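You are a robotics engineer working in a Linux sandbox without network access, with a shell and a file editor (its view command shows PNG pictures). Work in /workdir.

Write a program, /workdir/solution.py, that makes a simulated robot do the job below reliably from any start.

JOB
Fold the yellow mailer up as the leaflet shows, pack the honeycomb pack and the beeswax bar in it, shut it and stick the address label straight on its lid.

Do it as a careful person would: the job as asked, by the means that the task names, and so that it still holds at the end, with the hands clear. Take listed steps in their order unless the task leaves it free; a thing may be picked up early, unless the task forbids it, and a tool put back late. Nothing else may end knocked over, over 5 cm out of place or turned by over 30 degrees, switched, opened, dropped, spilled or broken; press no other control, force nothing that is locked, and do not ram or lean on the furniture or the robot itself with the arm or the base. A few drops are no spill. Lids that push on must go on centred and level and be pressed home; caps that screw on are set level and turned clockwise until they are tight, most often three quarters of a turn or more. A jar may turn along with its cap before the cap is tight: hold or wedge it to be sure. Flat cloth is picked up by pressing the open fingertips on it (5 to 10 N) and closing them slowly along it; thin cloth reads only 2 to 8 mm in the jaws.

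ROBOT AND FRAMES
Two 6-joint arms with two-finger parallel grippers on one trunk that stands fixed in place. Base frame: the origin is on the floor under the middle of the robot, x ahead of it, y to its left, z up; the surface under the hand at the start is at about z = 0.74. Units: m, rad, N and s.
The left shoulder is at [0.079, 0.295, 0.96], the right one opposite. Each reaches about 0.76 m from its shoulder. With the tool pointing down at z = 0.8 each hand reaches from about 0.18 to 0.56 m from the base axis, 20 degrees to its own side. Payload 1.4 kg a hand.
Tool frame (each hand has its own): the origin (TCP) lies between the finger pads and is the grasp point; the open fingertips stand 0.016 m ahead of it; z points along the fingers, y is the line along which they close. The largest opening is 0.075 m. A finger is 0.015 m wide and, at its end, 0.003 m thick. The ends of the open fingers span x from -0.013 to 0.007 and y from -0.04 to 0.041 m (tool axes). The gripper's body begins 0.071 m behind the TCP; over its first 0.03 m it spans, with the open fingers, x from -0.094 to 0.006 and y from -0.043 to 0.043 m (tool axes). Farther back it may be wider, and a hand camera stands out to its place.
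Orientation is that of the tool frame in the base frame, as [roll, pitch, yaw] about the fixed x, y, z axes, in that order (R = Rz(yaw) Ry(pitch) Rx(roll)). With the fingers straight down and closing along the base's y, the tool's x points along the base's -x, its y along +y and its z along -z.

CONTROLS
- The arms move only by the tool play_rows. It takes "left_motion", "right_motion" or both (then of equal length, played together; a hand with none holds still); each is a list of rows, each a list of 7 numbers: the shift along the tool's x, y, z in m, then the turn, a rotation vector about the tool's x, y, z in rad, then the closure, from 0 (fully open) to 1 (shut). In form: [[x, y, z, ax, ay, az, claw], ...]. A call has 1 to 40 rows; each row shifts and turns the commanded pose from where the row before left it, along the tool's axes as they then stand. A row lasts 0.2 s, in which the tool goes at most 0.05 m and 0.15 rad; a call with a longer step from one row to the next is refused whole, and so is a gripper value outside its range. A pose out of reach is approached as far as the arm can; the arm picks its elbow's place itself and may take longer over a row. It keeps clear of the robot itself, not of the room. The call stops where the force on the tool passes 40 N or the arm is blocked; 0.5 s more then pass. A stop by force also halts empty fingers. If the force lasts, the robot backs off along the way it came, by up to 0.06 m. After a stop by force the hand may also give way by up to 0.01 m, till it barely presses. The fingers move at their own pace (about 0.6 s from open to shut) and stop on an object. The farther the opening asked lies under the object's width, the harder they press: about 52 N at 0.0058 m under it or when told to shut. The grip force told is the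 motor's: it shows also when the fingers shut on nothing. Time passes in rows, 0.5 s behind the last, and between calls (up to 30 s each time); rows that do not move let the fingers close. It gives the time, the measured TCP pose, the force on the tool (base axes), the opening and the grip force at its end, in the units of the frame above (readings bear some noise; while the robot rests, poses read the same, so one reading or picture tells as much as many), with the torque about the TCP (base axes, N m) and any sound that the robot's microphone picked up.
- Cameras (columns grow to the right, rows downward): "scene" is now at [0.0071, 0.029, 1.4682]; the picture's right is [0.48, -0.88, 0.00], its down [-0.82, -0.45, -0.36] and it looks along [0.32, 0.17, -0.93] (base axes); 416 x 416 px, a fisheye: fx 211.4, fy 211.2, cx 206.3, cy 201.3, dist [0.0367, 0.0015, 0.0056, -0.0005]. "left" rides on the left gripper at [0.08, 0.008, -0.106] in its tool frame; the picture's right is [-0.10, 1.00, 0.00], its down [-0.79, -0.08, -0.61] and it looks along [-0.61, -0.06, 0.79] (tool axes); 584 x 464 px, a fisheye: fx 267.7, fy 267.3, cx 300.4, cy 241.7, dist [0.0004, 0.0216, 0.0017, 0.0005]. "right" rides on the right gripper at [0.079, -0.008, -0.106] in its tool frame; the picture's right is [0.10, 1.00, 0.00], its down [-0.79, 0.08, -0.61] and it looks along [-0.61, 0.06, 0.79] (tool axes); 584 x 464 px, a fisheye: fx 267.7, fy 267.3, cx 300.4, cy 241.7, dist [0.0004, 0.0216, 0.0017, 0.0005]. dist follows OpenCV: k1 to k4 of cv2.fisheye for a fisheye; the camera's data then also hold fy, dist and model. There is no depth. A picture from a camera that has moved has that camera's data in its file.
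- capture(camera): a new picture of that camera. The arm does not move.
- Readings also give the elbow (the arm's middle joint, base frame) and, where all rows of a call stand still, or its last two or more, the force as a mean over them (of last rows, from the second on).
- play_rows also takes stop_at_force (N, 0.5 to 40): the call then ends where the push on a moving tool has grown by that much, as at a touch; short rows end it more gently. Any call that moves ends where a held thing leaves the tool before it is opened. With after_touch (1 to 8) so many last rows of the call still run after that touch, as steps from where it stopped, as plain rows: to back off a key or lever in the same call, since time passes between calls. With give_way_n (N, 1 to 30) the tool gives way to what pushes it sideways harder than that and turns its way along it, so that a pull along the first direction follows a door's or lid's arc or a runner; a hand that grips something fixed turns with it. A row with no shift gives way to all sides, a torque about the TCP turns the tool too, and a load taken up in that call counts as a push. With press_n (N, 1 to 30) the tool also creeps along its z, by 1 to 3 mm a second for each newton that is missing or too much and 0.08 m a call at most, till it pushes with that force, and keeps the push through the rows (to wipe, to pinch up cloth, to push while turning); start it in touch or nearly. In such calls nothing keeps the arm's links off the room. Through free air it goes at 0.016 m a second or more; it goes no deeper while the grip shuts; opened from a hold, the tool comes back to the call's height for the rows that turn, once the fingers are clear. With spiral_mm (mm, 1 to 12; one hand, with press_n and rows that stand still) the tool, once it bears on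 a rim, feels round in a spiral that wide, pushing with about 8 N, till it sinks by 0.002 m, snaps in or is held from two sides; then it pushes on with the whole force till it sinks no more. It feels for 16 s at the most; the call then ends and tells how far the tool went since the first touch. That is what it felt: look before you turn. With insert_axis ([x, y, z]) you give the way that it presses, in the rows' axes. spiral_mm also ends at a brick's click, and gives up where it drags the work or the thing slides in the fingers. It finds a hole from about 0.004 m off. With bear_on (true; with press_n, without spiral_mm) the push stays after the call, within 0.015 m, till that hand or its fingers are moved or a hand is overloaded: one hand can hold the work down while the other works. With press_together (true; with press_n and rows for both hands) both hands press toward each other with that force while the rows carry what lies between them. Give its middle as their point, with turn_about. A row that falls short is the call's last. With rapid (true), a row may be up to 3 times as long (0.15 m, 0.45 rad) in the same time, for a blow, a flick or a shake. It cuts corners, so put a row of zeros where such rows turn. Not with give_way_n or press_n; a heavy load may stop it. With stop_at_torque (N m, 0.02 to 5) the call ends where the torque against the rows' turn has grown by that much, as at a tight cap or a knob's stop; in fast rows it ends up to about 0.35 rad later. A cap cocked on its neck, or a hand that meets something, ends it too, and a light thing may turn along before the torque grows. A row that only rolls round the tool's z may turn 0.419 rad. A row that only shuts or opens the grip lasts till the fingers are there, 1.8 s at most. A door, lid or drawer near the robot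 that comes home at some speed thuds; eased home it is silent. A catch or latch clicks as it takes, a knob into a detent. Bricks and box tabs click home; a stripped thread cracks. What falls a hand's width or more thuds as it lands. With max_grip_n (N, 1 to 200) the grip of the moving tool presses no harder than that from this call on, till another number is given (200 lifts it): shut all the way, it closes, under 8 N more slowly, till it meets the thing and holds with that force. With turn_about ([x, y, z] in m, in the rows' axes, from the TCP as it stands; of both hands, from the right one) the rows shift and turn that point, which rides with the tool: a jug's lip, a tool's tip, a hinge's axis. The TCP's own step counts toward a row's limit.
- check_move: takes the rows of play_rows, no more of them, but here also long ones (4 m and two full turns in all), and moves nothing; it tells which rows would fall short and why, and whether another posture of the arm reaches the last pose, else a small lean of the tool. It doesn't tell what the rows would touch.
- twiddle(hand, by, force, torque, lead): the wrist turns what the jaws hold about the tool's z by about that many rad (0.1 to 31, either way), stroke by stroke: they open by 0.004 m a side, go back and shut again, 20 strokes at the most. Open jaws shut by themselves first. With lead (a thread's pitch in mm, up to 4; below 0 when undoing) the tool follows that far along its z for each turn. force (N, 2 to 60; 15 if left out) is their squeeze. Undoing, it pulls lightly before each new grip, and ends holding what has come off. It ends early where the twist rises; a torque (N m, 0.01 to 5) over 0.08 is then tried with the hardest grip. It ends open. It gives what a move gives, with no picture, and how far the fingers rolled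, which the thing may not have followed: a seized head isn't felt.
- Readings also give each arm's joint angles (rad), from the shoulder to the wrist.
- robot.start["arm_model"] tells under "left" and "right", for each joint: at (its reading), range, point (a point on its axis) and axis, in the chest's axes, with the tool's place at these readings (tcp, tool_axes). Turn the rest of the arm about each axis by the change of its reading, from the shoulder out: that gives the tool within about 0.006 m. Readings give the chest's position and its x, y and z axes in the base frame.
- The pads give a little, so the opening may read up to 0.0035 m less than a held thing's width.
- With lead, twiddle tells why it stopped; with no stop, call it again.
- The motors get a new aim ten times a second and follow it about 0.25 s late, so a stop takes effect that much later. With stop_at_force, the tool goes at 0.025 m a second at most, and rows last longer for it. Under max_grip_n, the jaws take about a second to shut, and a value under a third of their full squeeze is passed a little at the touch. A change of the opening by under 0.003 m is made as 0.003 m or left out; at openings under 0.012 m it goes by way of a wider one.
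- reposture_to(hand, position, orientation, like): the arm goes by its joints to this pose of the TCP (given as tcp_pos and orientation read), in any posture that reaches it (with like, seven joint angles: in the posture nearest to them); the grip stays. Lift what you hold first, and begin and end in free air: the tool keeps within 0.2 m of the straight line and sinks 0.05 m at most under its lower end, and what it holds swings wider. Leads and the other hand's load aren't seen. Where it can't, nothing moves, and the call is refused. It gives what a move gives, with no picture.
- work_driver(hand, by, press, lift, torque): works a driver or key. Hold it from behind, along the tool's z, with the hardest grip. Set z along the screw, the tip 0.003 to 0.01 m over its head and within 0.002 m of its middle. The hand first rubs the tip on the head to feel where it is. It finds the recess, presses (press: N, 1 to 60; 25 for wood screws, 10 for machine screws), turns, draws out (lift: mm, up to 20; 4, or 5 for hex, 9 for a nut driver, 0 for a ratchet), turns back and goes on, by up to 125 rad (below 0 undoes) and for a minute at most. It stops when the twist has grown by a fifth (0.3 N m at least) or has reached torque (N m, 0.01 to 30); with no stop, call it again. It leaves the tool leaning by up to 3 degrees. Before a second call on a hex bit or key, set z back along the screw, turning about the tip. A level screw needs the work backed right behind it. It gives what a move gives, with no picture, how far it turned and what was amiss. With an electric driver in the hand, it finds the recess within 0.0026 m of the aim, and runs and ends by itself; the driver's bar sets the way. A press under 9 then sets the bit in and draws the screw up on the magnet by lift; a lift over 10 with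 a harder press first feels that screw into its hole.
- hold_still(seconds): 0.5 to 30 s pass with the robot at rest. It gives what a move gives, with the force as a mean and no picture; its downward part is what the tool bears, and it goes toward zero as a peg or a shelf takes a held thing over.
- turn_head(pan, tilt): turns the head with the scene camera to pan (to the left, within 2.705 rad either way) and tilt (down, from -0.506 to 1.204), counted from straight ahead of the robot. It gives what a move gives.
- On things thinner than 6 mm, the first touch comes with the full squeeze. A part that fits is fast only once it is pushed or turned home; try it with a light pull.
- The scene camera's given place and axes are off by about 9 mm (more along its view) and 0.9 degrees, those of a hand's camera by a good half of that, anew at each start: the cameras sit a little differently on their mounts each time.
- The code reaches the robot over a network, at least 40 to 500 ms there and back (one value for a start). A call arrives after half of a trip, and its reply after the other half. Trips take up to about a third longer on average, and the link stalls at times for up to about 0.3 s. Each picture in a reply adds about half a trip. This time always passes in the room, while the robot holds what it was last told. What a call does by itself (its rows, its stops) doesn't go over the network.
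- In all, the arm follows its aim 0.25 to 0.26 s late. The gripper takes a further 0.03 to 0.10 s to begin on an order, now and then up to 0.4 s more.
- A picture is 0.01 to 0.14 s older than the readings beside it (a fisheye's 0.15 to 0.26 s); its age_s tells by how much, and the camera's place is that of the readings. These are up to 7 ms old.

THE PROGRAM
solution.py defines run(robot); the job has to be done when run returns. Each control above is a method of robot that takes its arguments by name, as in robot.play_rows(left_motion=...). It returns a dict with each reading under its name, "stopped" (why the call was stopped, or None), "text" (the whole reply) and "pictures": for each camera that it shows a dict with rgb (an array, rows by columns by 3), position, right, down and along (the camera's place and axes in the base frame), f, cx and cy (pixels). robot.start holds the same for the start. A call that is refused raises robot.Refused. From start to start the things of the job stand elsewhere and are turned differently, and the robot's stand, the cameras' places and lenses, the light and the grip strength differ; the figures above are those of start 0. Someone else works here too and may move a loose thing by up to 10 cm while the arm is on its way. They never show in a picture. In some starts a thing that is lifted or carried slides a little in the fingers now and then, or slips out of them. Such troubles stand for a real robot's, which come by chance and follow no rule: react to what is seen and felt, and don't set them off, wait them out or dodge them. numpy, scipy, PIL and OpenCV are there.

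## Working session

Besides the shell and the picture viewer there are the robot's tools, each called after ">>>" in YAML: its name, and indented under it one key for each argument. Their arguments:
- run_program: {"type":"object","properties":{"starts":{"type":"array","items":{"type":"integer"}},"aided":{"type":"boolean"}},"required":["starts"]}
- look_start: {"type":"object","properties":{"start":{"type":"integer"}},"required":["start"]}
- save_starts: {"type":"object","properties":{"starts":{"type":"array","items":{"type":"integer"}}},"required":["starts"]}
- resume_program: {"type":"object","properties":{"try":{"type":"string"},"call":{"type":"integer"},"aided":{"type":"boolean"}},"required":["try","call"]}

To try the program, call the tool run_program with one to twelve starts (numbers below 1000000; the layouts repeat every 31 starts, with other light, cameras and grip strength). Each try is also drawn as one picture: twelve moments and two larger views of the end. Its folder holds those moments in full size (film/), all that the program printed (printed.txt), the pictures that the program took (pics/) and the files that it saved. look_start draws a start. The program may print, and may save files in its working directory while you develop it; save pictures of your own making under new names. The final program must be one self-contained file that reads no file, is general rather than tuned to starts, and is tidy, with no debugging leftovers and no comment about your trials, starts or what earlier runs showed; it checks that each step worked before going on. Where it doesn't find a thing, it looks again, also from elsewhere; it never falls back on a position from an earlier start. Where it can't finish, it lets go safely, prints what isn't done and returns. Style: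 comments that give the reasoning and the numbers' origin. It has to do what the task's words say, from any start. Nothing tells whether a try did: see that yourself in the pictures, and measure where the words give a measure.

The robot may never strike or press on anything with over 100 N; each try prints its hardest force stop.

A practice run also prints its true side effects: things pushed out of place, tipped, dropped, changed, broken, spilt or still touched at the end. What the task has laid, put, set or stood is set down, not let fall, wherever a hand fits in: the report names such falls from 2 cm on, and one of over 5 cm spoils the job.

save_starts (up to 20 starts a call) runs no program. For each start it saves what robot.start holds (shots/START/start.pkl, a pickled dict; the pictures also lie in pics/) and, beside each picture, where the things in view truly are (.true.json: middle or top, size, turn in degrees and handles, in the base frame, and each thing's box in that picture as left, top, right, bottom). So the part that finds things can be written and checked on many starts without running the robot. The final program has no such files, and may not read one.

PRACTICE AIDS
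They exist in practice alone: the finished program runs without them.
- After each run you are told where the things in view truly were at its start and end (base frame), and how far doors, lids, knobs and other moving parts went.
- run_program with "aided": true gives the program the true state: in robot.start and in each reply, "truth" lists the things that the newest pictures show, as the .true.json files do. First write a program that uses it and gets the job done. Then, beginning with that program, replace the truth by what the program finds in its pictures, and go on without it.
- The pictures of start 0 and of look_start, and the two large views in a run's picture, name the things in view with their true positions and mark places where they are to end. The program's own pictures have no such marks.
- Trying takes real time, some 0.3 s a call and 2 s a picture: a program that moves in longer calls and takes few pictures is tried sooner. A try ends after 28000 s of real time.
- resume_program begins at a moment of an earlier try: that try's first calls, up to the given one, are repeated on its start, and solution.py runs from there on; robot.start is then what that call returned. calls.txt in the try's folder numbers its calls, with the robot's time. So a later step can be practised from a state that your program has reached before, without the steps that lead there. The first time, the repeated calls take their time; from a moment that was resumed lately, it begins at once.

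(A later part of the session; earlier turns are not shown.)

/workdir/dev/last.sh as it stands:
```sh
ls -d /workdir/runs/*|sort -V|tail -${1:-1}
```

```bash
cd /workdir; cut -c1-200 $(dev/last.sh)/log.txt | grep -v "located\|^hold\|touch" | sed 's/ w0.0 g3.//' | head -100
```

```text
== init 0.0 0 0
== front 5.1 4 3
5 hold r:[45.7 27.5 -3.3] lag[ 5.7 -2.5 -5.9] F[ 1.4 -2.  27.9]
8 cracked l:[-22.6 -72.5  38.3] lag[12.4 29.3 -2.3] F[ 0.3 -1.2 -1.8] M(-1,4,-2)
9 let l:[ -35.6 -120.2   24.4] lag[-0.6  1.3  1. ] F[-1.2 -0.1  1.5] M(-1,4,-2)
11 cracked l:[-23.2 -72.6  39.2] lag[11.8 29.3 -1.5] F[-0.1 -1.3 -2. ] M(-1,6,-3)
12 let l:[ -35.8 -119.6   26.1] lag[-0.8  1.9  2.6] F[ 0.7 -0.2  1.9] M(-1,6,-3)
14 cracked l:[-22.9 -71.8  41.1] lag[12.1 30.1 -1.1] F[ 0.5  0.1 -1.6] M(-2,8,-4)
15 let l:[ -35.9 -121.    27.1] lag[-0.9  0.6  2.1] F[-1.2 -1.   2.7] M(-2,8,-4)
17 raised l:[-36.5 -84.6  32.4] lag[-1.5 11.1  2.9] F[ 0.4 -0.5 -3.4] M(-2,8,-4)
18 folded l:[-36.2 -20.8  24.6] lag[-1.2 -1.4  0.8] F[-2.2 -2.9  0.8] M(-2,8,-3)
20 free l:[-35.6 -80.4  44.9] lag[-0.6 -1.   0.7] F[ 2.6  2.1 -1.1] M(-2,8,-4)
== lfe 65.3 24 59
24 ear l:[-130.4  -46.    30.8] lag[-0.   0.   0.8] F[-1.4 -3.9  1.1]
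25 ear l:[-113.1  -23.5   29.1] lag[-0.3  0.4  2.1] F[-0.4 -2.9  0.5]
26 ear l:[-84.4 -17.4  23.1] lag[-0.9  0.7  1.8] F[-1.8 -3.   0.9]
27 ear l:[-58.8 -36.1  17.5] lag[-1.4 -0.4 -0.5] F[ 2.7  5.4 -2. ]
29 free l:[-123.2  -36.    30.1] lag[ 0.6 -1.4  0.1] F[ 1.6  2.5 -1.5]
== lbe 91.5 34 85
34 cracked l:[-133.    82.2   36.4] lag[ 1.8  0.2 -3.4] F[-5.4 -0.5  1.1] w45.1 g2 Lbe=39
35 let l:[-153.6   81.    26.2] lag[ 0.2 -1.   2.4] F[-2.2 -6.9  1.2] Lbe=14
37 raised l:[-125.1   80.9   26.3] lag[ 3.4 -1.1 -1.1] F[-2.   0.6 -2.4] Lbe=46
38 folded l:[-58.   80.7  22. ] lag[-1.2 -1.3  3.1] F[-3.3 -3.8  1.7] Lbe=152
40 free l:[-112.9   80.4   41.5] lag[-1.4 -1.6 -0.3] F[-1.6 -3.6 -0.3] Lbe=90
== lc 122.4 46 117
45 cracked l:[-190.1    3.3   53.2] lag[-2.  -0.7 -3.1] F[-4.4 -4.6  0.5] Lo=4 Lt=36 Li=16
46 let l:[-219.2    3.1   39. ] lag[-0.9 -0.9  3.1] F[1.2 0.3 2.4] Lo=0 Lt=14 Li=2
== swap 135.2 52 131
== rfe 140.0 54 136
50 hold l:[-59.7  18.7  -1.2] lag[-4.7 -6.3 -3.8] F[-0.9  0.2 20.8]
52 ear r:[130.  -45.1  30. ] lag[-0.4  0.9  0. ] F[ 1.  -2.2  1.3]
53 ear r:[113.  -23.1  27.1] lag[0.1 0.8 0.1] F[ 0.7 -2.5  1.1]
54 ear r:[ 84.4 -16.5  20.8] lag[ 0.9  1.7 -0.5] F[ 3.6 -3.7  0.9]
55 ear r:[ 58.6 -35.1  16.7] lag[ 1.2  0.6 -1.3] F[ 0.3  1.  -0.9]
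57 free r:[123.9 -34.8  28.7] lag[ 0.1 -0.3 -1.3] F[-2.   2.4 -1.8]
== rbe 172.9 66 166
62 cracked r:[133.9  83.1  35.5] lag[-0.9  1.1 -3.9] F[5.2 0.2 0.4] w45.8 g2 Rbe=37
63 let r:[153.3  81.8  24.8] lag[-0.5 -0.2  1.4] F[0.1 0.5 0.6] Rbe=14
65 raised r:[124.4  81.9  26.1] lag[-4.1 -0.1 -0.9] F[ 1.2  0.1 -1.3] Rbe=46
66 folded r:[57.8 80.9 19.5] lag[ 1.  -1.1  0.6] F[ 2.8 -4.4  2. ] Rbe=155
68 free r:[112.6  80.6  40.8] lag[ 1.1 -1.4 -1. ] F[-2.2  4.4 -1.6] Rbe=92
== rc 203.4 78 197
73 cracked r:[191.2   4.7  53.8] lag[ 3.1  0.7 -2.7] F[ 4.3 -2.3  1. ] w45.5 g2 Rt=37 Ri=17
74 let r:[219.9   3.8  36.8] lag[ 1.7 -0.2  0.8] F[-0.4 -0.3  1. ] Rt=13 Ri=2
== swap2 216.0 84 211
== raise 220.3 86 215
78 pinched r:[95.4 93.2 38.7] lag[0.7 0.2 1.4] F[ 0.8 -1.1  1.1] w2.2 g50 Rbe=90
79 up r:[94.4 56.3 50.1] lag[-0.3 -1.3 -0.7] F[-0.4  1.8  5.5] w2.2 g50 back=45
81 pinched l:[-94.6  55.1  52. ] lag[ 0.1 -2.5  1.2] F[0.3 1.2 1.4] w2.2 g50
82 let go r:[95.9 56.6 50.4] lag[ 1.2 -1.  -0.4] F[-0.2  0.4  0.3]
85 up l:[-93.7  19.3  34.1] lag[ 1.  -3.7 -1.2] F[0.2 0.5 6.5] w2.2 g50 back=89
86 bear l:[-92.3  17.6  32.5] lag[ 2.4 -5.4 -2.8] F[-1.6 -0.4  8.8] w2.2 g50
== rr 240.5 97 239
88 (227, 6) r:[227.2 -14.1   9.2] lag[ 0.2 -0.1  3.2] F[  2.9 -13.9  20.1]
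89 (213, 7) r:[216.4 -13.3   7.1] lag[3.4 0.7 0.1] F[3.1 0.6 1.6]
90 (206, 22) r:[211.2 -12.5  20.5] lag[ 5.2  1.5 -1.5] F[ 3.8  2.4 -3.8] Rt=20 Ri=7
91 (194, 35) r:[201.1 -11.   32.9] lag[ 7.1  3.  -2.1] F[ 5.1  1.7 -1.1] Rt=30 Ri=12
92 (178, 47) r:[183.9  -9.6  46.2] lag[ 5.9  4.4 -0.8] F[ 3.8  1.9 -2.7] Ro=3 Rt=43 Ri=16
93 (150, 68) r:[156.1 -11.6  66.1] lag[ 6.1  2.4 -1.9] F[ 2.7  0.6 -1.7] Ro=26 Rt=46 Ri=14
94 (120, 82) r:[124.6 -13.7  80.4] lag[ 4.6  0.3 -1.6] F[ 2.2 -1.5  0.1] Ro=54 Ri=12
95 (98, 84) r:[ 99.  -13.7  86.3] lag[1.  0.3 2.3] F[ 2.5 -2.4  3.7] Ro=70
96 (78, 78) r:[ 76.5 -13.6  83.2] lag[-1.5  0.4  5.2] F[ 2.1 -2.7  4.8] Ro=85
97 (64, 62) r:[ 63.9 -13.3  65.9] lag[-0.1  0.7  3.9] F[ 2.1 -2.6  3.9] Ro=90 Rt=71 Ri=14
98 (60, 48) r:[ 59.5 -10.6  52.7] lag[-0.5  3.4  4.7] F[ 2.6 -1.6  1.4] Rt=92
99 (60, 34) r:[ 60.  -10.   37.6] lag[-0.   4.   3.6] F[ 1.2 -0.5  2.6] w38.3 g3 Rt=100 Ri=29
100 (64, 24) r:[ 63.2 -10.2  27.6] lag[-0.8  3.8  3.6] F[ 1.6 -1.6  2.7] Ri=42
101 (77, 24) r:[76.6 -9.6 26.5] lag[-0.4  4.4  2.5] F[ 0.2  0.2 -1.2] w22.2 g3 Ri=58
102 (85, 24) r:[ 82.3 -10.2  27.2] lag[-2.7  3.8  3.2] F[-0.8  1.1  3.9] w17.6 g19 Rt=84 Ri=81
103 (94.5, 24) r:[ 90.5 -10.4  27.2] lag[-4.   3.6  3.2] F[ 1.1 -0.4  4.9] w14.7 g49 Rt=76 Ri=93
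105 open r:[ 80.7 -10.7  26.3] lag[-1.3  3.3  2.3] F[ 1.2 -0.6  2.3] Ro=89 Rt=74
```

```bash
cd /workdir; ls; ls dev; wc -l dev/*.py
```

```text
__pycache__
blank.png
dev
m_scene.png
pics
runs
shots
solution.py
start0
tab.py
v.png
v2.png
base0.py
cal0.py
cal1.py
dry.py
e.py
e_main.py
fit0.py
kfit.py
kfit2.py
last.sh
mk.py
mk.sh
p_box.py
p_core.py
p_ops.py
util.py
view.py
x_dev.py
   31 dev/base0.py
   49 dev/cal0.py
   13 dev/cal1.py
   40 dev/dry.py
   18 dev/e.py
   18 dev/e_main.py
   72 dev/fit0.py
   17 dev/kfit.py
   15 dev/kfit2.py
   11 dev/mk.py
   79 dev/p_box.py
  296 dev/p_core.py
  256 dev/p_ops.py
   45 dev/util.py
   89 dev/view.py
   84 dev/x_dev.py
 1133 total
```

```bash
cd /workdir/dev; cat p_core.py
```

```text
import time

import cv2
import numpy as np
from scipy.ndimage import map_coordinates
from scipy.optimize import least_squares
from scipy.spatial import ConvexHull, cKDTree
from scipy.spatial.transform import Rotation

HANDS = ("left", "right")
TABLE = 0.74
UP = np.array([0.0, 0.0, 1.0])


def unit(v):
    v = np.asarray(v, float)
    return v / np.linalg.norm(v)


def rot(v):
    """Rotation matrix of a rotation vector (Rodrigues)."""
    return cv2.Rodrigues(np.asarray(v, float))[0]


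def rotvec(R):
    return Rotation.from_matrix(R).as_rotvec()


def rx(deg):
    return rot([np.radians(deg), 0, 0])


def ry(deg):
    return rot([0, np.radians(deg), 0])


def rz(deg):
    return rot([0, 0, np.radians(deg)])


def cross(a, b):
    return np.array([a[1] * b[2] - a[2] * b[1], a[2] * b[0] - a[0] * b[2], a[0] * b[1] - a[1] * b[0]])


DOWN = np.diag([-1.0, 1.0, -1.0])
TIP = np.array([0.0, 0.0, 0.016])
JOINTS = [0, 1, 3, 4, 5, 6]
STIFFNESS = np.array([250, 300, 250, 12, 12, 9.0])


def skin(corners, spacing):
    """Points all over the convex hull of some corners, about spacing apart."""
    corners, points = np.array(corners, float), []
    for a, b, c in corners[ConvexHull(corners).simplices]:
        n = int(max(np.linalg.norm(b - a), np.linalg.norm(c - a), np.linalg.norm(c - b)) / spacing) + 1
        points += [a + (b - a) * i / n + (c - a) * j / n for i in range(n + 1) for j in range(n + 1 - i)]
    points = np.array(points)
    return points[np.unique(np.round(points / spacing), axis=0, return_index=True)[1]]


def block(xs, ys, zs):
    return np.array([[x, y, z] for x in xs for y in ys for z in zs], float)


def tube(a, b, radius, rings):
    u = unit(cross(b - a, [0.3, 0.5, 0.8]))
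    v = cross(unit(b - a), u)
    turn = np.arange(10)[:, None] * np.pi / 5
    return (np.linspace(a, b, rings)[:, None] + radius * (np.cos(turn) * u + np.sin(turn) * v)).reshape(-1, 3)


# The hand's shape in tool axes. A finger is a triangular blade: straight on the camera's side, sloping by 45 degrees on
# the other, 3 mm thick at its end. Behind it come the gripper's body, its motor and the camera on a stalk.
BLADE = np.r_[skin(np.r_[block((6, -6), (0, 3), (16,)), block((6,), (0, 22), (-55,)), block((-60,), (0, 24), (-35, -55))], 6),
              skin(np.r_[block((6,), (0, 22), (-55, -71)), block((-60,), (0, 24), (-35,)), block((-100,), (0, 28), (-45, -71))], 10)] / 1000
PALM = np.r_[skin(block((-94, 6), (-43, 43), (-101, -71)), 12), tube(np.array([-44, 0, -101]), np.array([-44, 0, -200]), 33, 7),
             tube(np.array([-10, 0, -100]), np.array([80, 0, -122]), 12, 8), skin(block((68, 98), (-22, 22), (-136, -104)), 10)] / 1000


class Arm:
    """One arm's kinematics, as read and as it truly stands."""

    def __init__(self, name, start):
        m = start["arm_model"][name]
        self.name = name
        chest = np.array(start["chest position"])
        self.at = np.array(m["at"])[JOINTS]
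        self.range = np.array(m["range"])[JOINTS]
        self.point = np.array(m["point"])[JOINTS] + chest
        self.axis = np.array([unit(m["axis"][j]) for j in JOINTS])
        self.tcp = np.array(m["tcp"]) + chest
        self.tool = Rotation.from_matrix(np.array(m["tool_axes"]).T).as_matrix()
        # errors: 6 joint offsets, foot turn and shift, camera mount turn and shift
        self.err = np.zeros(18)
        self.aim = None
        self.miss = 0.0
        self.read(start)
        self.sync()
        self.q_home = self.q

    def read(self, reply):
        n = self.name
        self.q = np.array(reply[n + "_joint angles"])[JOINTS]
        self.p = np.array(reply[n + "_tcp_pos"])
        self.R = Rotation.from_euler("xyz", reply[n + "_orientation"]).as_matrix()
        self.force = np.array(reply.get(n + "_mean force", reply[n + "_wrist_force"]))
        self.width = reply[n + "_grip_width"]

    def sync(self):
        self.cmd = (self.p, self.R)
        self.aim = Aim(*self.pose(), self.aim.claw if self.aim else 0.0)
        self.q_goal = self.q

    def chain(self, q):
        R, t = np.eye(3), np.zeros(3)
        axes, points = [], []
        for j in range(6):
            a, p = R @ self.axis[j], R @ self.point[j] + t
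            axes.append(a)
            points.append(p)
            Q = rot(a * (q[j] - self.at[j]))
            R, t = Q @ R, Q @ (t - p) + p
        return R @ self.tcp + t, R @ self.tool, np.array(axes), np.array(points)

    def true_chain(self, q, err=None):
        err = self.err if err is None else err
        p, R, axes, points = self.chain(q + err[:6])
        F, foot = rot(err[6:9]), self.point[0]
        return F @ (p - foot) + foot + err[9:12], F @ R, axes @ F.T, (points - foot) @ F.T + foot + err[9:12]

    def exact_q(self):
        """Joint angles refined by the pose reading, which has more digits."""
        p, R, axes, points = self.chain(self.q)
        J = np.vstack([np.cross(axes, p - points).T, axes.T * 0.1])
        e = np.r_[self.p - p, rotvec(self.R @ R.T) * 0.1]
        return self.q + np.linalg.solve(J.T @ J + 1e-4 * np.eye(6), J.T @ e)

    def pose(self):
        """True place of the shut fingertips and the tool's axes."""
        p, R = self.true_chain(self.exact_q())[:2]
        return p + R @ TIP, R

    def solve(self, tip, R, q):
        """Joint angles for a true pose, and how far they miss it."""
        p = tip - R @ TIP
        for _ in range(40):
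            pq, Rq, axes, points = self.true_chain(q)
            e = np.r_[p - pq, rotvec(R @ Rq.T) * 0.2]
            miss = np.linalg.norm(e)
            if miss < 2e-5:
                break
            J = np.vstack([np.cross(axes, pq - points).T, axes.T * 0.2])
            step = np.linalg.solve(J.T @ J + 1e-5 * np.eye(6), J.T @ e)
            step *= min(1.0, 0.4 / np.abs(step).max())
            new = np.clip(q + step, self.range[:, 0] + 0.01, self.range[:, 1] - 0.01)
            if np.abs(new - q).max() < 1e-5:
                break
            q = new
        return q, miss

    def posture(self, aim):
        """The joint angles for an aim; None unless there is room to spare at the joints and the elbow is not yet straight."""
        # the fourth joint lies about 0.25 m behind the fingertips, which rules most poses out at once
        if np.linalg.norm(aim.tip() + aim.R @ [-0.044, 0, -0.256] - self.point[1]) > 0.55:
            return None
        q, miss = self.solve(aim.tip(), aim.R, self.q_home)
        points = self.chain(q)[3]
        spare = np.minimum(q - self.range[:, 0], self.range[:, 1] - q).min()
        return q if miss < 1e-3 and spare > 0.08 and np.linalg.norm(points[3] - points[1]) < 0.497 else None

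    def reaches(self, aims):
        return all(self.posture(aim) is not None for aim in aims)

    def shape(self, aim, q=None):
        """Points on the hand, the wrist and the forearm."""
        q = self.solve(aim.tip(), aim.R, self.q_home)[0] if q is None else q
        p, R, axes, at = self.true_chain(q)
        finger = BLADE + [0, 0.0375 * (1 - aim.claw), 0]
        return np.r_[np.r_[finger, finger * [1, -1, 1], PALM] @ R.T + p, tube(at[3] - 0.038 * axes[3], at[3] + 0.038 * axes[3], 0.033, 5),
                     tube(at[4] - 0.07 * axes[4], at[4] + 0.02 * axes[4], 0.03, 6), tube(at[3], at[2] + 0.04 * UP, 0.03, 14)]

    def row(self, aim):
        """The row that takes the commanded pose to an aim."""
        self.q_goal, miss = self.solve(aim.tip(), aim.R, self.q_goal)
        self.miss = max(self.miss, miss)
        axes, points = self.true_chain(self.q_goal)[2:]
        p, R = self.chain(self.q_goal + np.cross(axes, aim.p - points) @ aim.push / STIFFNESS)[:2]
        p0, R0 = self.cmd
        shift, turn = R0.T @ (p - p0), rotvec(R0.T @ R)
        # a row that would be too long is cut to the limit; the next one makes up for it
        part = 1 / max(1, np.linalg.norm(shift) / 0.0495, np.linalg.norm(turn) / 0.149)
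        self.cmd, self.aim = (p0 + R0 @ shift * part, R0 @ rot(turn * part)), aim
        return [float(v) for v in np.r_[shift * part, turn * part, aim.claw]]

    def where(self):
        """True place of the tool point that the last aim was about."""
        tip, R = self.pose()
        return tip + R @ (self.aim.at - TIP)


class Aim:
    """Where a point of the tool (at) is to be, the tool's axes, the closure and the force it is to exert."""

    def __init__(self, p, R, claw, at=TIP, push=(0, 0, 0)):
        self.p, self.R, self.claw = np.asarray(p, float), R, float(claw)
        self.at, self.push = np.asarray(at, float), np.asarray(push, float)

    def tip(self):
        return self.p + self.R @ (TIP - self.at)

    def but(self, shift=0.0, **changes):
        values = dict(p=self.p + shift, R=self.R, claw=self.claw, at=self.at, push=self.push)
        return Aim(**{**values, **changes})

    def toward(self, other, t):
        p = self.p + self.R @ (other.at - self.at)
        R = self.R @ rot(rotvec(self.R.T @ other.R) * t)
        return Aim(p + (other.p - p) * t, R, other.claw, other.at, self.push + (other.push - self.push) * t)


class Rig:
    def __init__(self, robot):
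        self.robot = robot
        self.reply = robot.start
        self.arms = {h: Arm(h, robot.start) for h in HANDS}

    def note(self, reply):
        self.reply = reply
        for arm in self.arms.values():
            arm.read(reply)
        return reply

    def anchor(self, hand):
        """Rows are relative; an absolute order to stay put tells what the commanded pose is."""
        arm = self.arms[hand]
        p, R = arm.p, arm.R
        try:
            self.note(self.robot.reposture_to(hand=hand, position=p.tolist(), like=list(self.reply[hand + "_joint angles"]),
                                              orientation=Rotation.from_matrix(R).as_euler("xyz").tolist()))
        except self.robot.Refused:
            pass
        arm.sync()
        arm.cmd = (p, R)

    def move(self, paths, step=0.035, turn=0.12, rest=0, **options):
        """paths: {hand: [Aim, ...]}, equally long; straight lines between."""
        arms = [self.arms[h] for h in paths]
        rows = {h: [] for h in paths}
        for goals in zip(*paths.values()):
            starts = [a.aim for a in arms]
            n = 1
            for s, g in zip(starts, goals):
                n = max(n, np.linalg.norm(g.tip() - s.tip()) / step, np.linalg.norm(rotvec(s.R.T @ g.R)) / turn,
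                        np.linalg.norm(g.push - s.push) / 3)
            n = int(np.ceil(n - 1e-6))
            for a, s, g in zip(arms, starts, goals):
                rows[a.name] += [a.row(s.toward(g, (i + 1) / n)) for i in range(n)]
        for a in arms:
            if a.miss > 0.002:
                print("out of reach", a.name, np.round(a.aim.p * 1000), round(a.miss, 4), np.degrees(a.q_goal))
            a.miss = 0.0
            rows[a.name] += [[0.0] * 6 + [a.aim.claw]] * rest
        for i in range(0, len(rows[arms[0].name]), 40):
            reply = self.note(self.robot.play_rows(**{h + "_motion": r[i:i + 40] for h, r in rows.items()}, **options))
            if reply["stopped"] or "out of reach" in reply["text"]:
                print("stopped:", reply["stopped"], [l for l in reply["text"].split("\n") if "out of reach" in l])
                for a in arms:
                    self.anchor(a.name)
                return False
        return True

    def go(self, hand, *path, **options):
        return self.move({hand: path}, **options)

    def wait(self, seconds):
        self.note(self.robot.hold_still(seconds=seconds))


def tool(jaws, camera, lean=0.0, pitch=0.0):
    """Tool axes: fingers down, closing along jaws, the camera on the given side; the tips are then swung
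    away from the camera by pitch and toward jaws by lean (degrees)."""
    x = cross(UP, jaws)
    x = unit(x) * np.sign(x @ camera)
    R = np.c_[x, cross(-UP, x), -UP]
    return rot(cross(-UP, unit(jaws)) * np.radians(lean)) @ rot(cross(UP, x) * np.radians(pitch)) @ R


def fingertip(R, toward, opening):
    """The tool point at the gripping face's end, on the finger that lies toward this direction. It is the corner
    on the camera's side, which is lowest when the tips swing away from the camera."""
    return TIP + [0.006, np.sign(R[:, 1] @ toward) * opening / 2000, 0]


def claw(opening):
    """The closure for an opening in mm."""
    return 1 - opening / 75
```

```bash
cd /workdir/dev; cat p_box.py; cat p_ops.py
```

```text
# The blank as it lies flat, in mm: x to its right, y toward the lid, origin in the middle of the floor.
# Each panel: its parent, a point of its crease, the way it points from there, and its outline.
CARD = 2.6
PANELS = {
    "floor": (None, (0, 0), (0, 1), [(-98, -59), (98, -59), (98, 59), (-98, 59)]),
    "front": ("floor", (0, -59), (0, -1), [(-94.7, -59), (-94.7, -116.5), (94.7, -116.5), (94.7, -59)]),
    "back": ("floor", (0, 59), (0, 1), [(94.7, 59), (94.7, 117), (-94.7, 117), (-94.7, 59)]),
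    "lid": ("back", (0, 117), (0, 1), [(87, 117), (87, 231.7), (-87, 231.7), (-87, 117)]),
    "tuck": ("lid", (0, 231.7), (0, 1), [(82.5, 231.7), (82.5, 262), (80, 274), (74, 281), (64, 284), (-64, 284),
                                         (-74, 281), (-80, 274), (-82.5, 262), (-82.5, 231.7)]),
}
SIDE_PANELS = {
    "front ear": ("front", (94.7, -88), [(94.7, -114.8), (123, -113.2), (148.5, -100), (148.5, -62), (94.7, -62)]),
    "back ear": ("back", (94.7, 88), [(94.7, 62), (148.5, 62), (148.5, 100), (123, 113.2), (94.7, 114.8)]),
    "wing": ("lid", (87, 188), [(87, 119.5), (100, 123.5), (110, 131), (122, 146), (135.5, 168), (135.5, 209), (87, 225.5)]),
    "outer": ("floor", (98, 0), [(98, -60.5), (156, -60.5), (156, 60.5), (98, 60.5)]),
    "top": ("outer", (156, 0), [(156, -56.5), (163, -56.3), (163, 56.3), (156, 56.5)]),
    "inner": ("top", (163, 0), [(163, -56.3), (218, -53.5), (218, 53.5), (163, 56.3)]),
}
SIGN = {"left": -1, "right": 1}
for _side, _s in SIGN.items():
    for _name, (_parent, _at, _outline) in SIDE_PANELS.items():
        PANELS[f"{_side} {_name}"] = (f"{_side} {_parent}" if _parent in SIDE_PANELS else _parent, (_s * _at[0], _at[1]), (_s, 0),
                                      [(_s * x, y) for x, y in _outline[::_s]])
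FACES = {name: skin([(x, y, z) for x, y in panel[3] for z in (-0.1, 0.1)], 5) for name, panel in PANELS.items()}


class Box:
    """Where the mailer is and how far each crease is folded (degrees)."""

    def __init__(self, x, y, yaw, angles=None):
        self.x, self.y, self.yaw = x, y, yaw
        self.angles = dict.fromkeys(PANELS, 0.0) if angles is None else dict(angles)

    @property
    def R(self):
        return rz(self.yaw)

    def p(self, x, y, z):
        """A place given in the mailer's axes (mm over the table), in the base frame."""
        return np.array([self.x, self.y, TABLE]) + self.R @ np.array([x, y, z], float) / 1000

    def local(self, p):
        return self.R.T @ (p - [self.x, self.y, TABLE]) * 1000

    def frames(self, angles=None):
        """For each panel the turn and shift that take the flat card's middle plane to the mailer's axes."""
        angles = {**self.angles, **(angles or {})}
        frames = {"floor": (np.eye(3), np.array([0, 0, CARD / 2]))}
        for name, (parent, at, out, _) in PANELS.items():
            if parent:
                R, t = frames[parent]
                Q, at = rot(np.array([out[1], -out[0], 0]) * np.radians(angles[name])), np.array([*at, 0])
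                frames[name] = (R @ Q, t + R @ (at - Q @ at))
        return frames

    def on(self, name, point, angles=None):
        """A point of a panel (as given on the flat blank) and the panel's axes, in the base frame."""
        R, t = self.frames(angles)[name]
        return self.p(*(R @ np.array(point, float) + t)), self.R @ R

    def standing(self, angles=None):
        """Points on all the card that stands clear of the table."""
        points = np.vstack([FACES[name] @ R.T + t for name, (R, t) in self.frames(angles).items()])
        return points[points[:, 2] > 12] @ self.R.T / 1000 + self.p(0, 0, 0)

    def spots(self):
        """Places (mailer's axes) where a fingertip can press: on card that lies flat, away from edges and from what stands."""
        frames = self.frames()
        flat = [np.array(panel[3], np.float32) for name, panel in PANELS.items() if frames[name][0][2, 2] > 0.99]
        spots = np.array([(x, y, CARD) for x in range(-210, 211, 15) for y in range(-105, 280, 15)
                          if any(cv2.pointPolygonTest(outline, (x, y), True) > 11 for outline in flat)])
        standing = self.standing()
        if len(standing):
            tree = cKDTree((standing - self.p(0, 0, 0)) @ self.R[:, :2] * 1000)
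            spots = spots[tree.query(spots[:, :2])[0] > 70]
        return spots


OTHER = {"left": "right", "right": "left"}
SETTLE = 7.0
SLIDING = 0.5
X, Y = np.array([1.0, 0, 0]), np.array([0, 1.0, 0])
PLATFORM = skin(block((0.1, 0.14), (-0.4, 0.4), (0.85, 0.9)), 0.015)


def gap(points, tree):
    return min(tree.query(points, distance_upper_bound=0.04)[0].min(), 0.04)


class Job:
    def __init__(self, robot):
        self.rig = Rig(robot)
        self.arms = self.rig.arms
        self.box = None
        self.tag = ""
        self.edge = 0.25
        self.things = np.zeros((0, 3))

    def ready(self, hand):
        return Aim([0.33, -SIGN[hand] * 0.3, TABLE + 0.16], DOWN, 0)

    def park(self, *hands):
        """Back out of the work, up to where nothing stands, then aside."""
        for hand in hands or HANDS:
            aim = self.arms[hand].aim.but(push=np.zeros(3))
            out = aim.but(-aim.R[:, 2] * 0.015 + UP * 0.03)
            self.rig.go(hand, aim, out, out.but(UP * max(0, TABLE + 0.11 - out.p[2])), self.ready(hand).but(claw=aim.claw), step=0.045, turn=0.14)

    def pitched(self, hand, make, least):
        """The least pitch from least on at which the arm reaches all the aims that make(pitch) gives."""
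        for pitch in range(least, 51, 3):
            if self.arms[hand].reaches(make(pitch)):
                return pitch
        print("no pitch reaches", hand, self.tag)
        return least

    def hold(self, hand, spots, work, folds, force=18):
        """Pin the card to the table at one of some spots, leaning so as to leave room for the other hand's aims (work)
        and for the card on its way (folds)."""
        arm, other = self.arms[hand], self.arms[OTHER[hand]]
        hard = cKDTree(np.vstack([other.shape(aim) for aim in work] + [PLATFORM, self.things]))
        card = cKDTree(np.vstack([self.box.standing(angles) for angles in [None] + folds] + [PLATFORM]))
        poses = []
        for i, spot in enumerate(spots):
            for yaw in range(-120, 121, 20):
                for pitch in (0, 15, 30, 42):
                    for lean in (0, -15, 15, -30, 30, -42, 42):
                        R = tool(rz(yaw) @ Y, rz(yaw) @ -X, lean, pitch)
                        tilt = np.degrees(np.arccos(-R[2, 2]))
                        if tilt < 51:
                            poses.append((tilt + 8 * i, Aim(self.box.p(*spot, CARD), R, 1, TIP + [0.006, -0.003 * np.sign(R[2, 1]), 0])))
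        best, pressing = (-1, None), arm.aim.push[2] < 0
        for _, aim in [(0, arm.aim)] * int(pressing) + sorted(poses, key=lambda pose: pose[0]):
            q = arm.posture(aim)
            if q is None:
                continue
            points = arm.shape(aim, q)
            room = gap(points, hard) / 0.025
            if room > best[0]:
                high = np.linalg.norm(points - aim.p, axis=1) > 0.06
                room = min(room, gap(points, card) / 0.011, (points[high, 2].min() - TABLE) / 0.02)
                if room > best[0]:
                    best = (room, aim)
            if best[0] >= 1:
                break
        aim = best[1]
        if aim is arm.aim:
            return
        if pressing:
            self.park(hand)
        print("hold", round(best[0], 2), self.box.local(aim.p), aim.R[:, 2], aim.R[:, 0])
        self.rig.go(hand, aim.but(UP * 0.11), aim.but(UP * 0.01))
        self.rig.go(hand, aim, aim.but(push=-UP * force), step=0.01, rest=1)
        self.show("hold", hand)

    def swing(self, hand, hinge, out, camera, least, marks, lean, opening):
        """Aims for the outer finger of the half open hand along an arc about a crease that lies on the table."""
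        hinge, out, camera = self.box.p(*hinge, CARD / 2), self.box.R @ out, self.box.R @ camera

        def arc(angle, radius, push=0.0, lean=lean, tilt=None):
            R = tool(-out, camera, lean, pitch if tilt is None else tilt)
            c, s = np.cos(np.radians(angle)), np.sin(np.radians(angle))
            along, normal = out * c + UP * s, out * s - UP * c
            return Aim(hinge + (along * radius + normal * CARD / 2) / 1000, R, claw(opening), fingertip(R, out, opening), -along * push)

        pitch = self.pitched(hand, lambda t: [arc(*mark, tilt=t) for mark in marks], least)
        return arc

    def crack(self, hand, hinge, out, camera, length, top, push):
        """A flat panel leaves no gap for a finger. Its edge is lifted by friction, which sets the crease by a few degrees."""
        arc = self.swing(hand, hinge, out, camera, 0, [(0, length + 9), (top, length + 9)], 7, 45)
        arm, start = self.arms[hand], arc(0, length + 5)
        self.rig.go(hand, start.but(UP * 0.11), start.but(UP * 0.012))
        for _ in range(3):
            self.rig.go(hand, start.but(UP * 0.003), start.but(-UP * 0.002), step=0.005, rest=1)
            self.show("touch", hand)
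            level = UP * (arm.where()[2] - start.p[2])
            self.rig.go(hand, *[arc(0, length - 1, push).but(level + UP * z) for z in np.arange(-0.0018, 0.003, 0.0006)],
                        *[arc(a, length - 1, push).but(level + UP * 0.003) for a in np.linspace(3, top, 9)])
            self.show("cracked", hand)
            slipped = (arm.where() - arm.aim.p) @ unit(arm.aim.push) > 0.01
            self.rig.go(hand, arc(top, length + 7).but(level), arc(top / 2, length + 9).but(level))
            self.show("let", hand)
            if not slipped:
                break
        return level

    def fold_flat(self, hand, name, hinge, length, angle, camera, pitch, spots, push):
        box, arm, near, out = self.box, self.arms[hand], length - 12, np.array([*PANELS[name][2], 0])
        marks = [(0, length + 7, 0, 20), (45, near, 0, 20), (90, near), (130, near), (angle, near)]
        arc = self.swing(hand, hinge, out, camera, pitch, marks, 10, 30)
        self.hold(OTHER[hand], spots, [arc(*mark) for mark in marks], [{name: a} for a in np.linspace(0, angle, 16)], 2.5 * push)
        level = self.crack(hand, hinge, out, camera, length, 42, push) + UP * 0.002
        self.rig.go(hand, arc(0, length + 5, 0, 20).but(level), step=0.008, rest=1)
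        self.rig.go(hand, *[arc(a, length - 4 - a / 4, push / 2, 20).but(level) for a in range(0, 37, 6)], step=0.01)
        self.show("raised", hand)
        box.angles[name] = angle
        self.rig.go(hand, arc(48, near - 1, 1, 20), *[arc(a, near, 0, np.clip(20 - (a - 60) / 5, 10, 20)) for a in np.linspace(60, angle, 9)], step=0.012)
        self.show("folded", hand)
        self.rig.wait(SETTLE)
        box.angles[name] = 0.6 * angle
        self.rig.go(hand, *[arc(a, near + 2) for a in np.linspace(angle - 10, 0.6 * angle - 25, 5)], step=0.02)
        self.show("free", hand)
        self.rig.go(hand, arm.aim.but(UP * 0.04))
        self.park(hand)

    def drag(self, poses, force=8.0):
        """Slide the blank through some poses. One hand's fingertips cannot turn it, so both hands press, far apart."""
        box = self.box
        poses = [Box(*pose, box.angles) for pose in [(box.x, box.y, box.yaw)] + poses]
        spots = box.spots()
        tracks = np.array([spots @ b.R.T / 1000 + b.p(0, 0, 0) for b in poses])
        fit = tracks[..., 0].min(0) > self.edge + 0.025
        cost = {}
        for hand, arm in self.arms.items():
            reach = np.linalg.norm((tracks - arm.point[0])[..., :2], axis=2)
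            cost[hand] = np.where(fit & (reach.min(0) > 0.27), np.maximum(reach.max(0) - 0.46, 0) ** 2 * 8, 9)
        apart = (tracks[:, :, None, 1] - tracks[:, None, :, 1]).min(0)
        score = np.minimum(apart, 0.2) - 0.1 * apart - cost["left"][:, None] - cost["right"]
        chosen = dict(zip(HANDS, np.unravel_index(np.argmax(score), score.shape)))
        paths = {}
        for hand in HANDS:
            track = tracks[:, chosen[hand]]
            make = lambda pitch: [Aim(p, tool(SIGN[hand] * Y, -X, 15, pitch), 1, TIP + [0.006, -0.003 * SIGN[hand], 0]) for p in track]
            paths[hand] = make(self.pitched(hand, make, 0))
        self.rig.move({h: [p[0].but(UP * 0.11), p[0].but(UP * 0.01)] for h, p in paths.items()})
        self.rig.move({h: [p[0], p[0].but(push=-UP * force)] for h, p in paths.items()}, step=0.01)
        self.show("press", *HANDS)
        # the table's friction is fed forward, or the soft arms would trail by a centimetre or two
        pull = lambda a, b: b.but(push=(-UP + SLIDING * (b.p - a.p) / max(np.linalg.norm(b.p - a.p), 0.001)) * force)
        self.rig.move({h: [pull(a, b) for a, b in zip(p, p[1:])] for h, p in paths.items()}, step=0.012, rest=1)
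        self.box = poses[-1]
        self.show("dragged", *HANDS)
        self.rig.move({h: [p[-1].but(push=-UP * force), p[-1], p[-1].but(UP * 0.03)] for h, p in paths.items()})

    def front(self):
        self.fold_flat("left", "front", (-35, -59), 57.5, 152, -X, 25, [(20, 30), (40, 30), (60, 30)], 10)

    def back_ear(self, side):
        s = SIGN[side]
        self.fold_flat(side, side + " back ear", (s * 94.7, 82), 53.8, 157, -Y, 10, [(-s * 55, 25), (-s * 70, 30)], 7)

    def front_ear(self, side):
        box, s, name = self.box, SIGN[side], side + " front ear"

        def aim(angle, lift=0.0):
            t = np.clip((angle - 40) / 90, 0, 1)
            R = tool(-Y, s * X, 20 * t, 18)
            a, radius = np.radians(angle), 38 + 6 * t
            return Aim(box.p(s * (94.7 + radius * np.cos(a)), -59 + radius * np.sin(a), 30 - 12 * t + lift), box.R @ R, 1)

        last = 148
        self.hold(OTHER[side], [(-s * 55, 25), (-s * 70, 30)], [aim(a) for a in (-40, 40, 90, last)], [])
        self.rig.go(side, aim(-40, 90), aim(-40))
        for angle in np.linspace(20, last, 4):
            self.rig.go(side, *[aim(a) for a in (angle - 30, angle - 15, angle)], step=0.01)
            box.angles[name] = angle + 15
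            self.show("ear", side)
        self.rig.wait(SETTLE)
        box.angles[name] = 93
        self.rig.go(side, *[aim(a) for a in range(120, 39, -20)], step=0.015)
        self.show("free", side)
        self.rig.go(side, aim(40, 40))
        self.park(side)

    def crack_side(self, side):
        s = SIGN[side]
        self.hold(OTHER[side], [(-s * 55, 25), (-s * 70, 30)], [self.ready(side)], [])
        self.crack(side, (s * 157, 4), s * X, -Y, 61, 60, 7)
        self.park(side)

    def raise_back(self):
        box = self.box

        def aim(side, back, pitch, opening, lift=0.0):
            name = side + " back ear"
            p = box.on(name, (SIGN[side] * 130.7, 93, 0), {"back": back, name: 90})[0]
            return Aim(p + UP * lift / 1000, box.R @ tool(X, -Y, 0, pitch), claw(opening))

        least = max(self.pitched(side, lambda t: [aim(side, 0, t, 30)], 0) for side in HANDS)
        steps = int(np.ceil(90 / (52 - least)))
        turn, side = 90 / steps, HANDS[(steps + 1) % 2]
        first = max(least, 47 - turn)
        for back in np.arange(steps) * turn:
            self.rig.go(side, aim(side, back, first, 30, 60), aim(side, back, first, 30))
            self.rig.go(side, aim(side, back, first, 0), rest=1)
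            self.show("pinched", side)
            if back:
                self.let_go(OTHER[side])
            self.rig.go(side, *[aim(side, back + b, first + b, 0).but(push=-UP * 5) for b in np.linspace(0, turn, 9)], step=0.012)
            box.angles["back"] = back + turn
            self.show("up", side)
            side = OTHER[side]
        self.bear_down("left")

    def bear_down(self, hand):
        """A hand that pinches a side of the box presses it down, and twists so as to press the far side down too."""
        aim = self.arms[hand].aim
        self.rig.go(hand, aim.but(R=rot(self.box.R @ Y * -SIGN[hand] * 0.06) @ aim.R, push=-UP * 10), rest=1)
        self.show("bear", hand)

    def roll(self, side):
        box, s = self.box, SIGN[side]

        def aim(x, z, lean, opening):
            R = box.R @ tool(-s * X, -Y, lean, 30)
            return Aim(box.p(s * x, -14, z), R, claw(opening), fingertip(R, box.R @ (-s * X), opening))

        path = [(227, 6, 35, 0), (213, 7, 35, 0), (206, 22, 35, 0), (194, 35, 35, 0), (178, 47, 35, 0), (150, 68, 38, 0), (120, 82, 40, 15), (98, 84, 40, 35),
                (78, 78, 40, 50), (64, 62, 40, 52), (60, 48, 30, 46), (60, 34, 15, 41), (64, 24, 0, 36), (77, 24, 0, 23), (85, 24, 0, 15), (94.5, 24, 0, 0)]
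        self.rig.go(side, aim(227, 110, 35, 0), aim(227, 20, 35, 0))
        for at in path:
            self.rig.go(side, aim(*at), step=0.008)
            box.angles.update(Dev.true.angles if Dev.true else {})
            self.show(str(at[:2]), side)
        self.rig.wait(3)
        self.rig.go(side, aim(82, 24, 0, 25), rest=2)
        self.show("open", side)
        self.rig.go(side, aim(82, 90, 0, 25))
        self.park(side)

    def pinch_wall(self, side):
        aim = Aim(self.box.p(SIGN[side] * 94.5, -14, 34), self.box.R @ tool(X, -Y, 0, 30), claw(35))
        self.rig.go(side, aim.but(UP * 0.07), aim)
        self.rig.go(side, aim.but(claw=1), rest=1)
        self.bear_down(side)

    def let_go(self, hand):
        self.rig.go(hand, self.arms[hand].aim.but(claw=claw(25), push=np.zeros(3)), rest=2)
        self.show("let go", hand)
        self.rig.go(hand, self.arms[hand].aim.but(UP * 0.04 - X * 0.02))
        self.park(hand)
```

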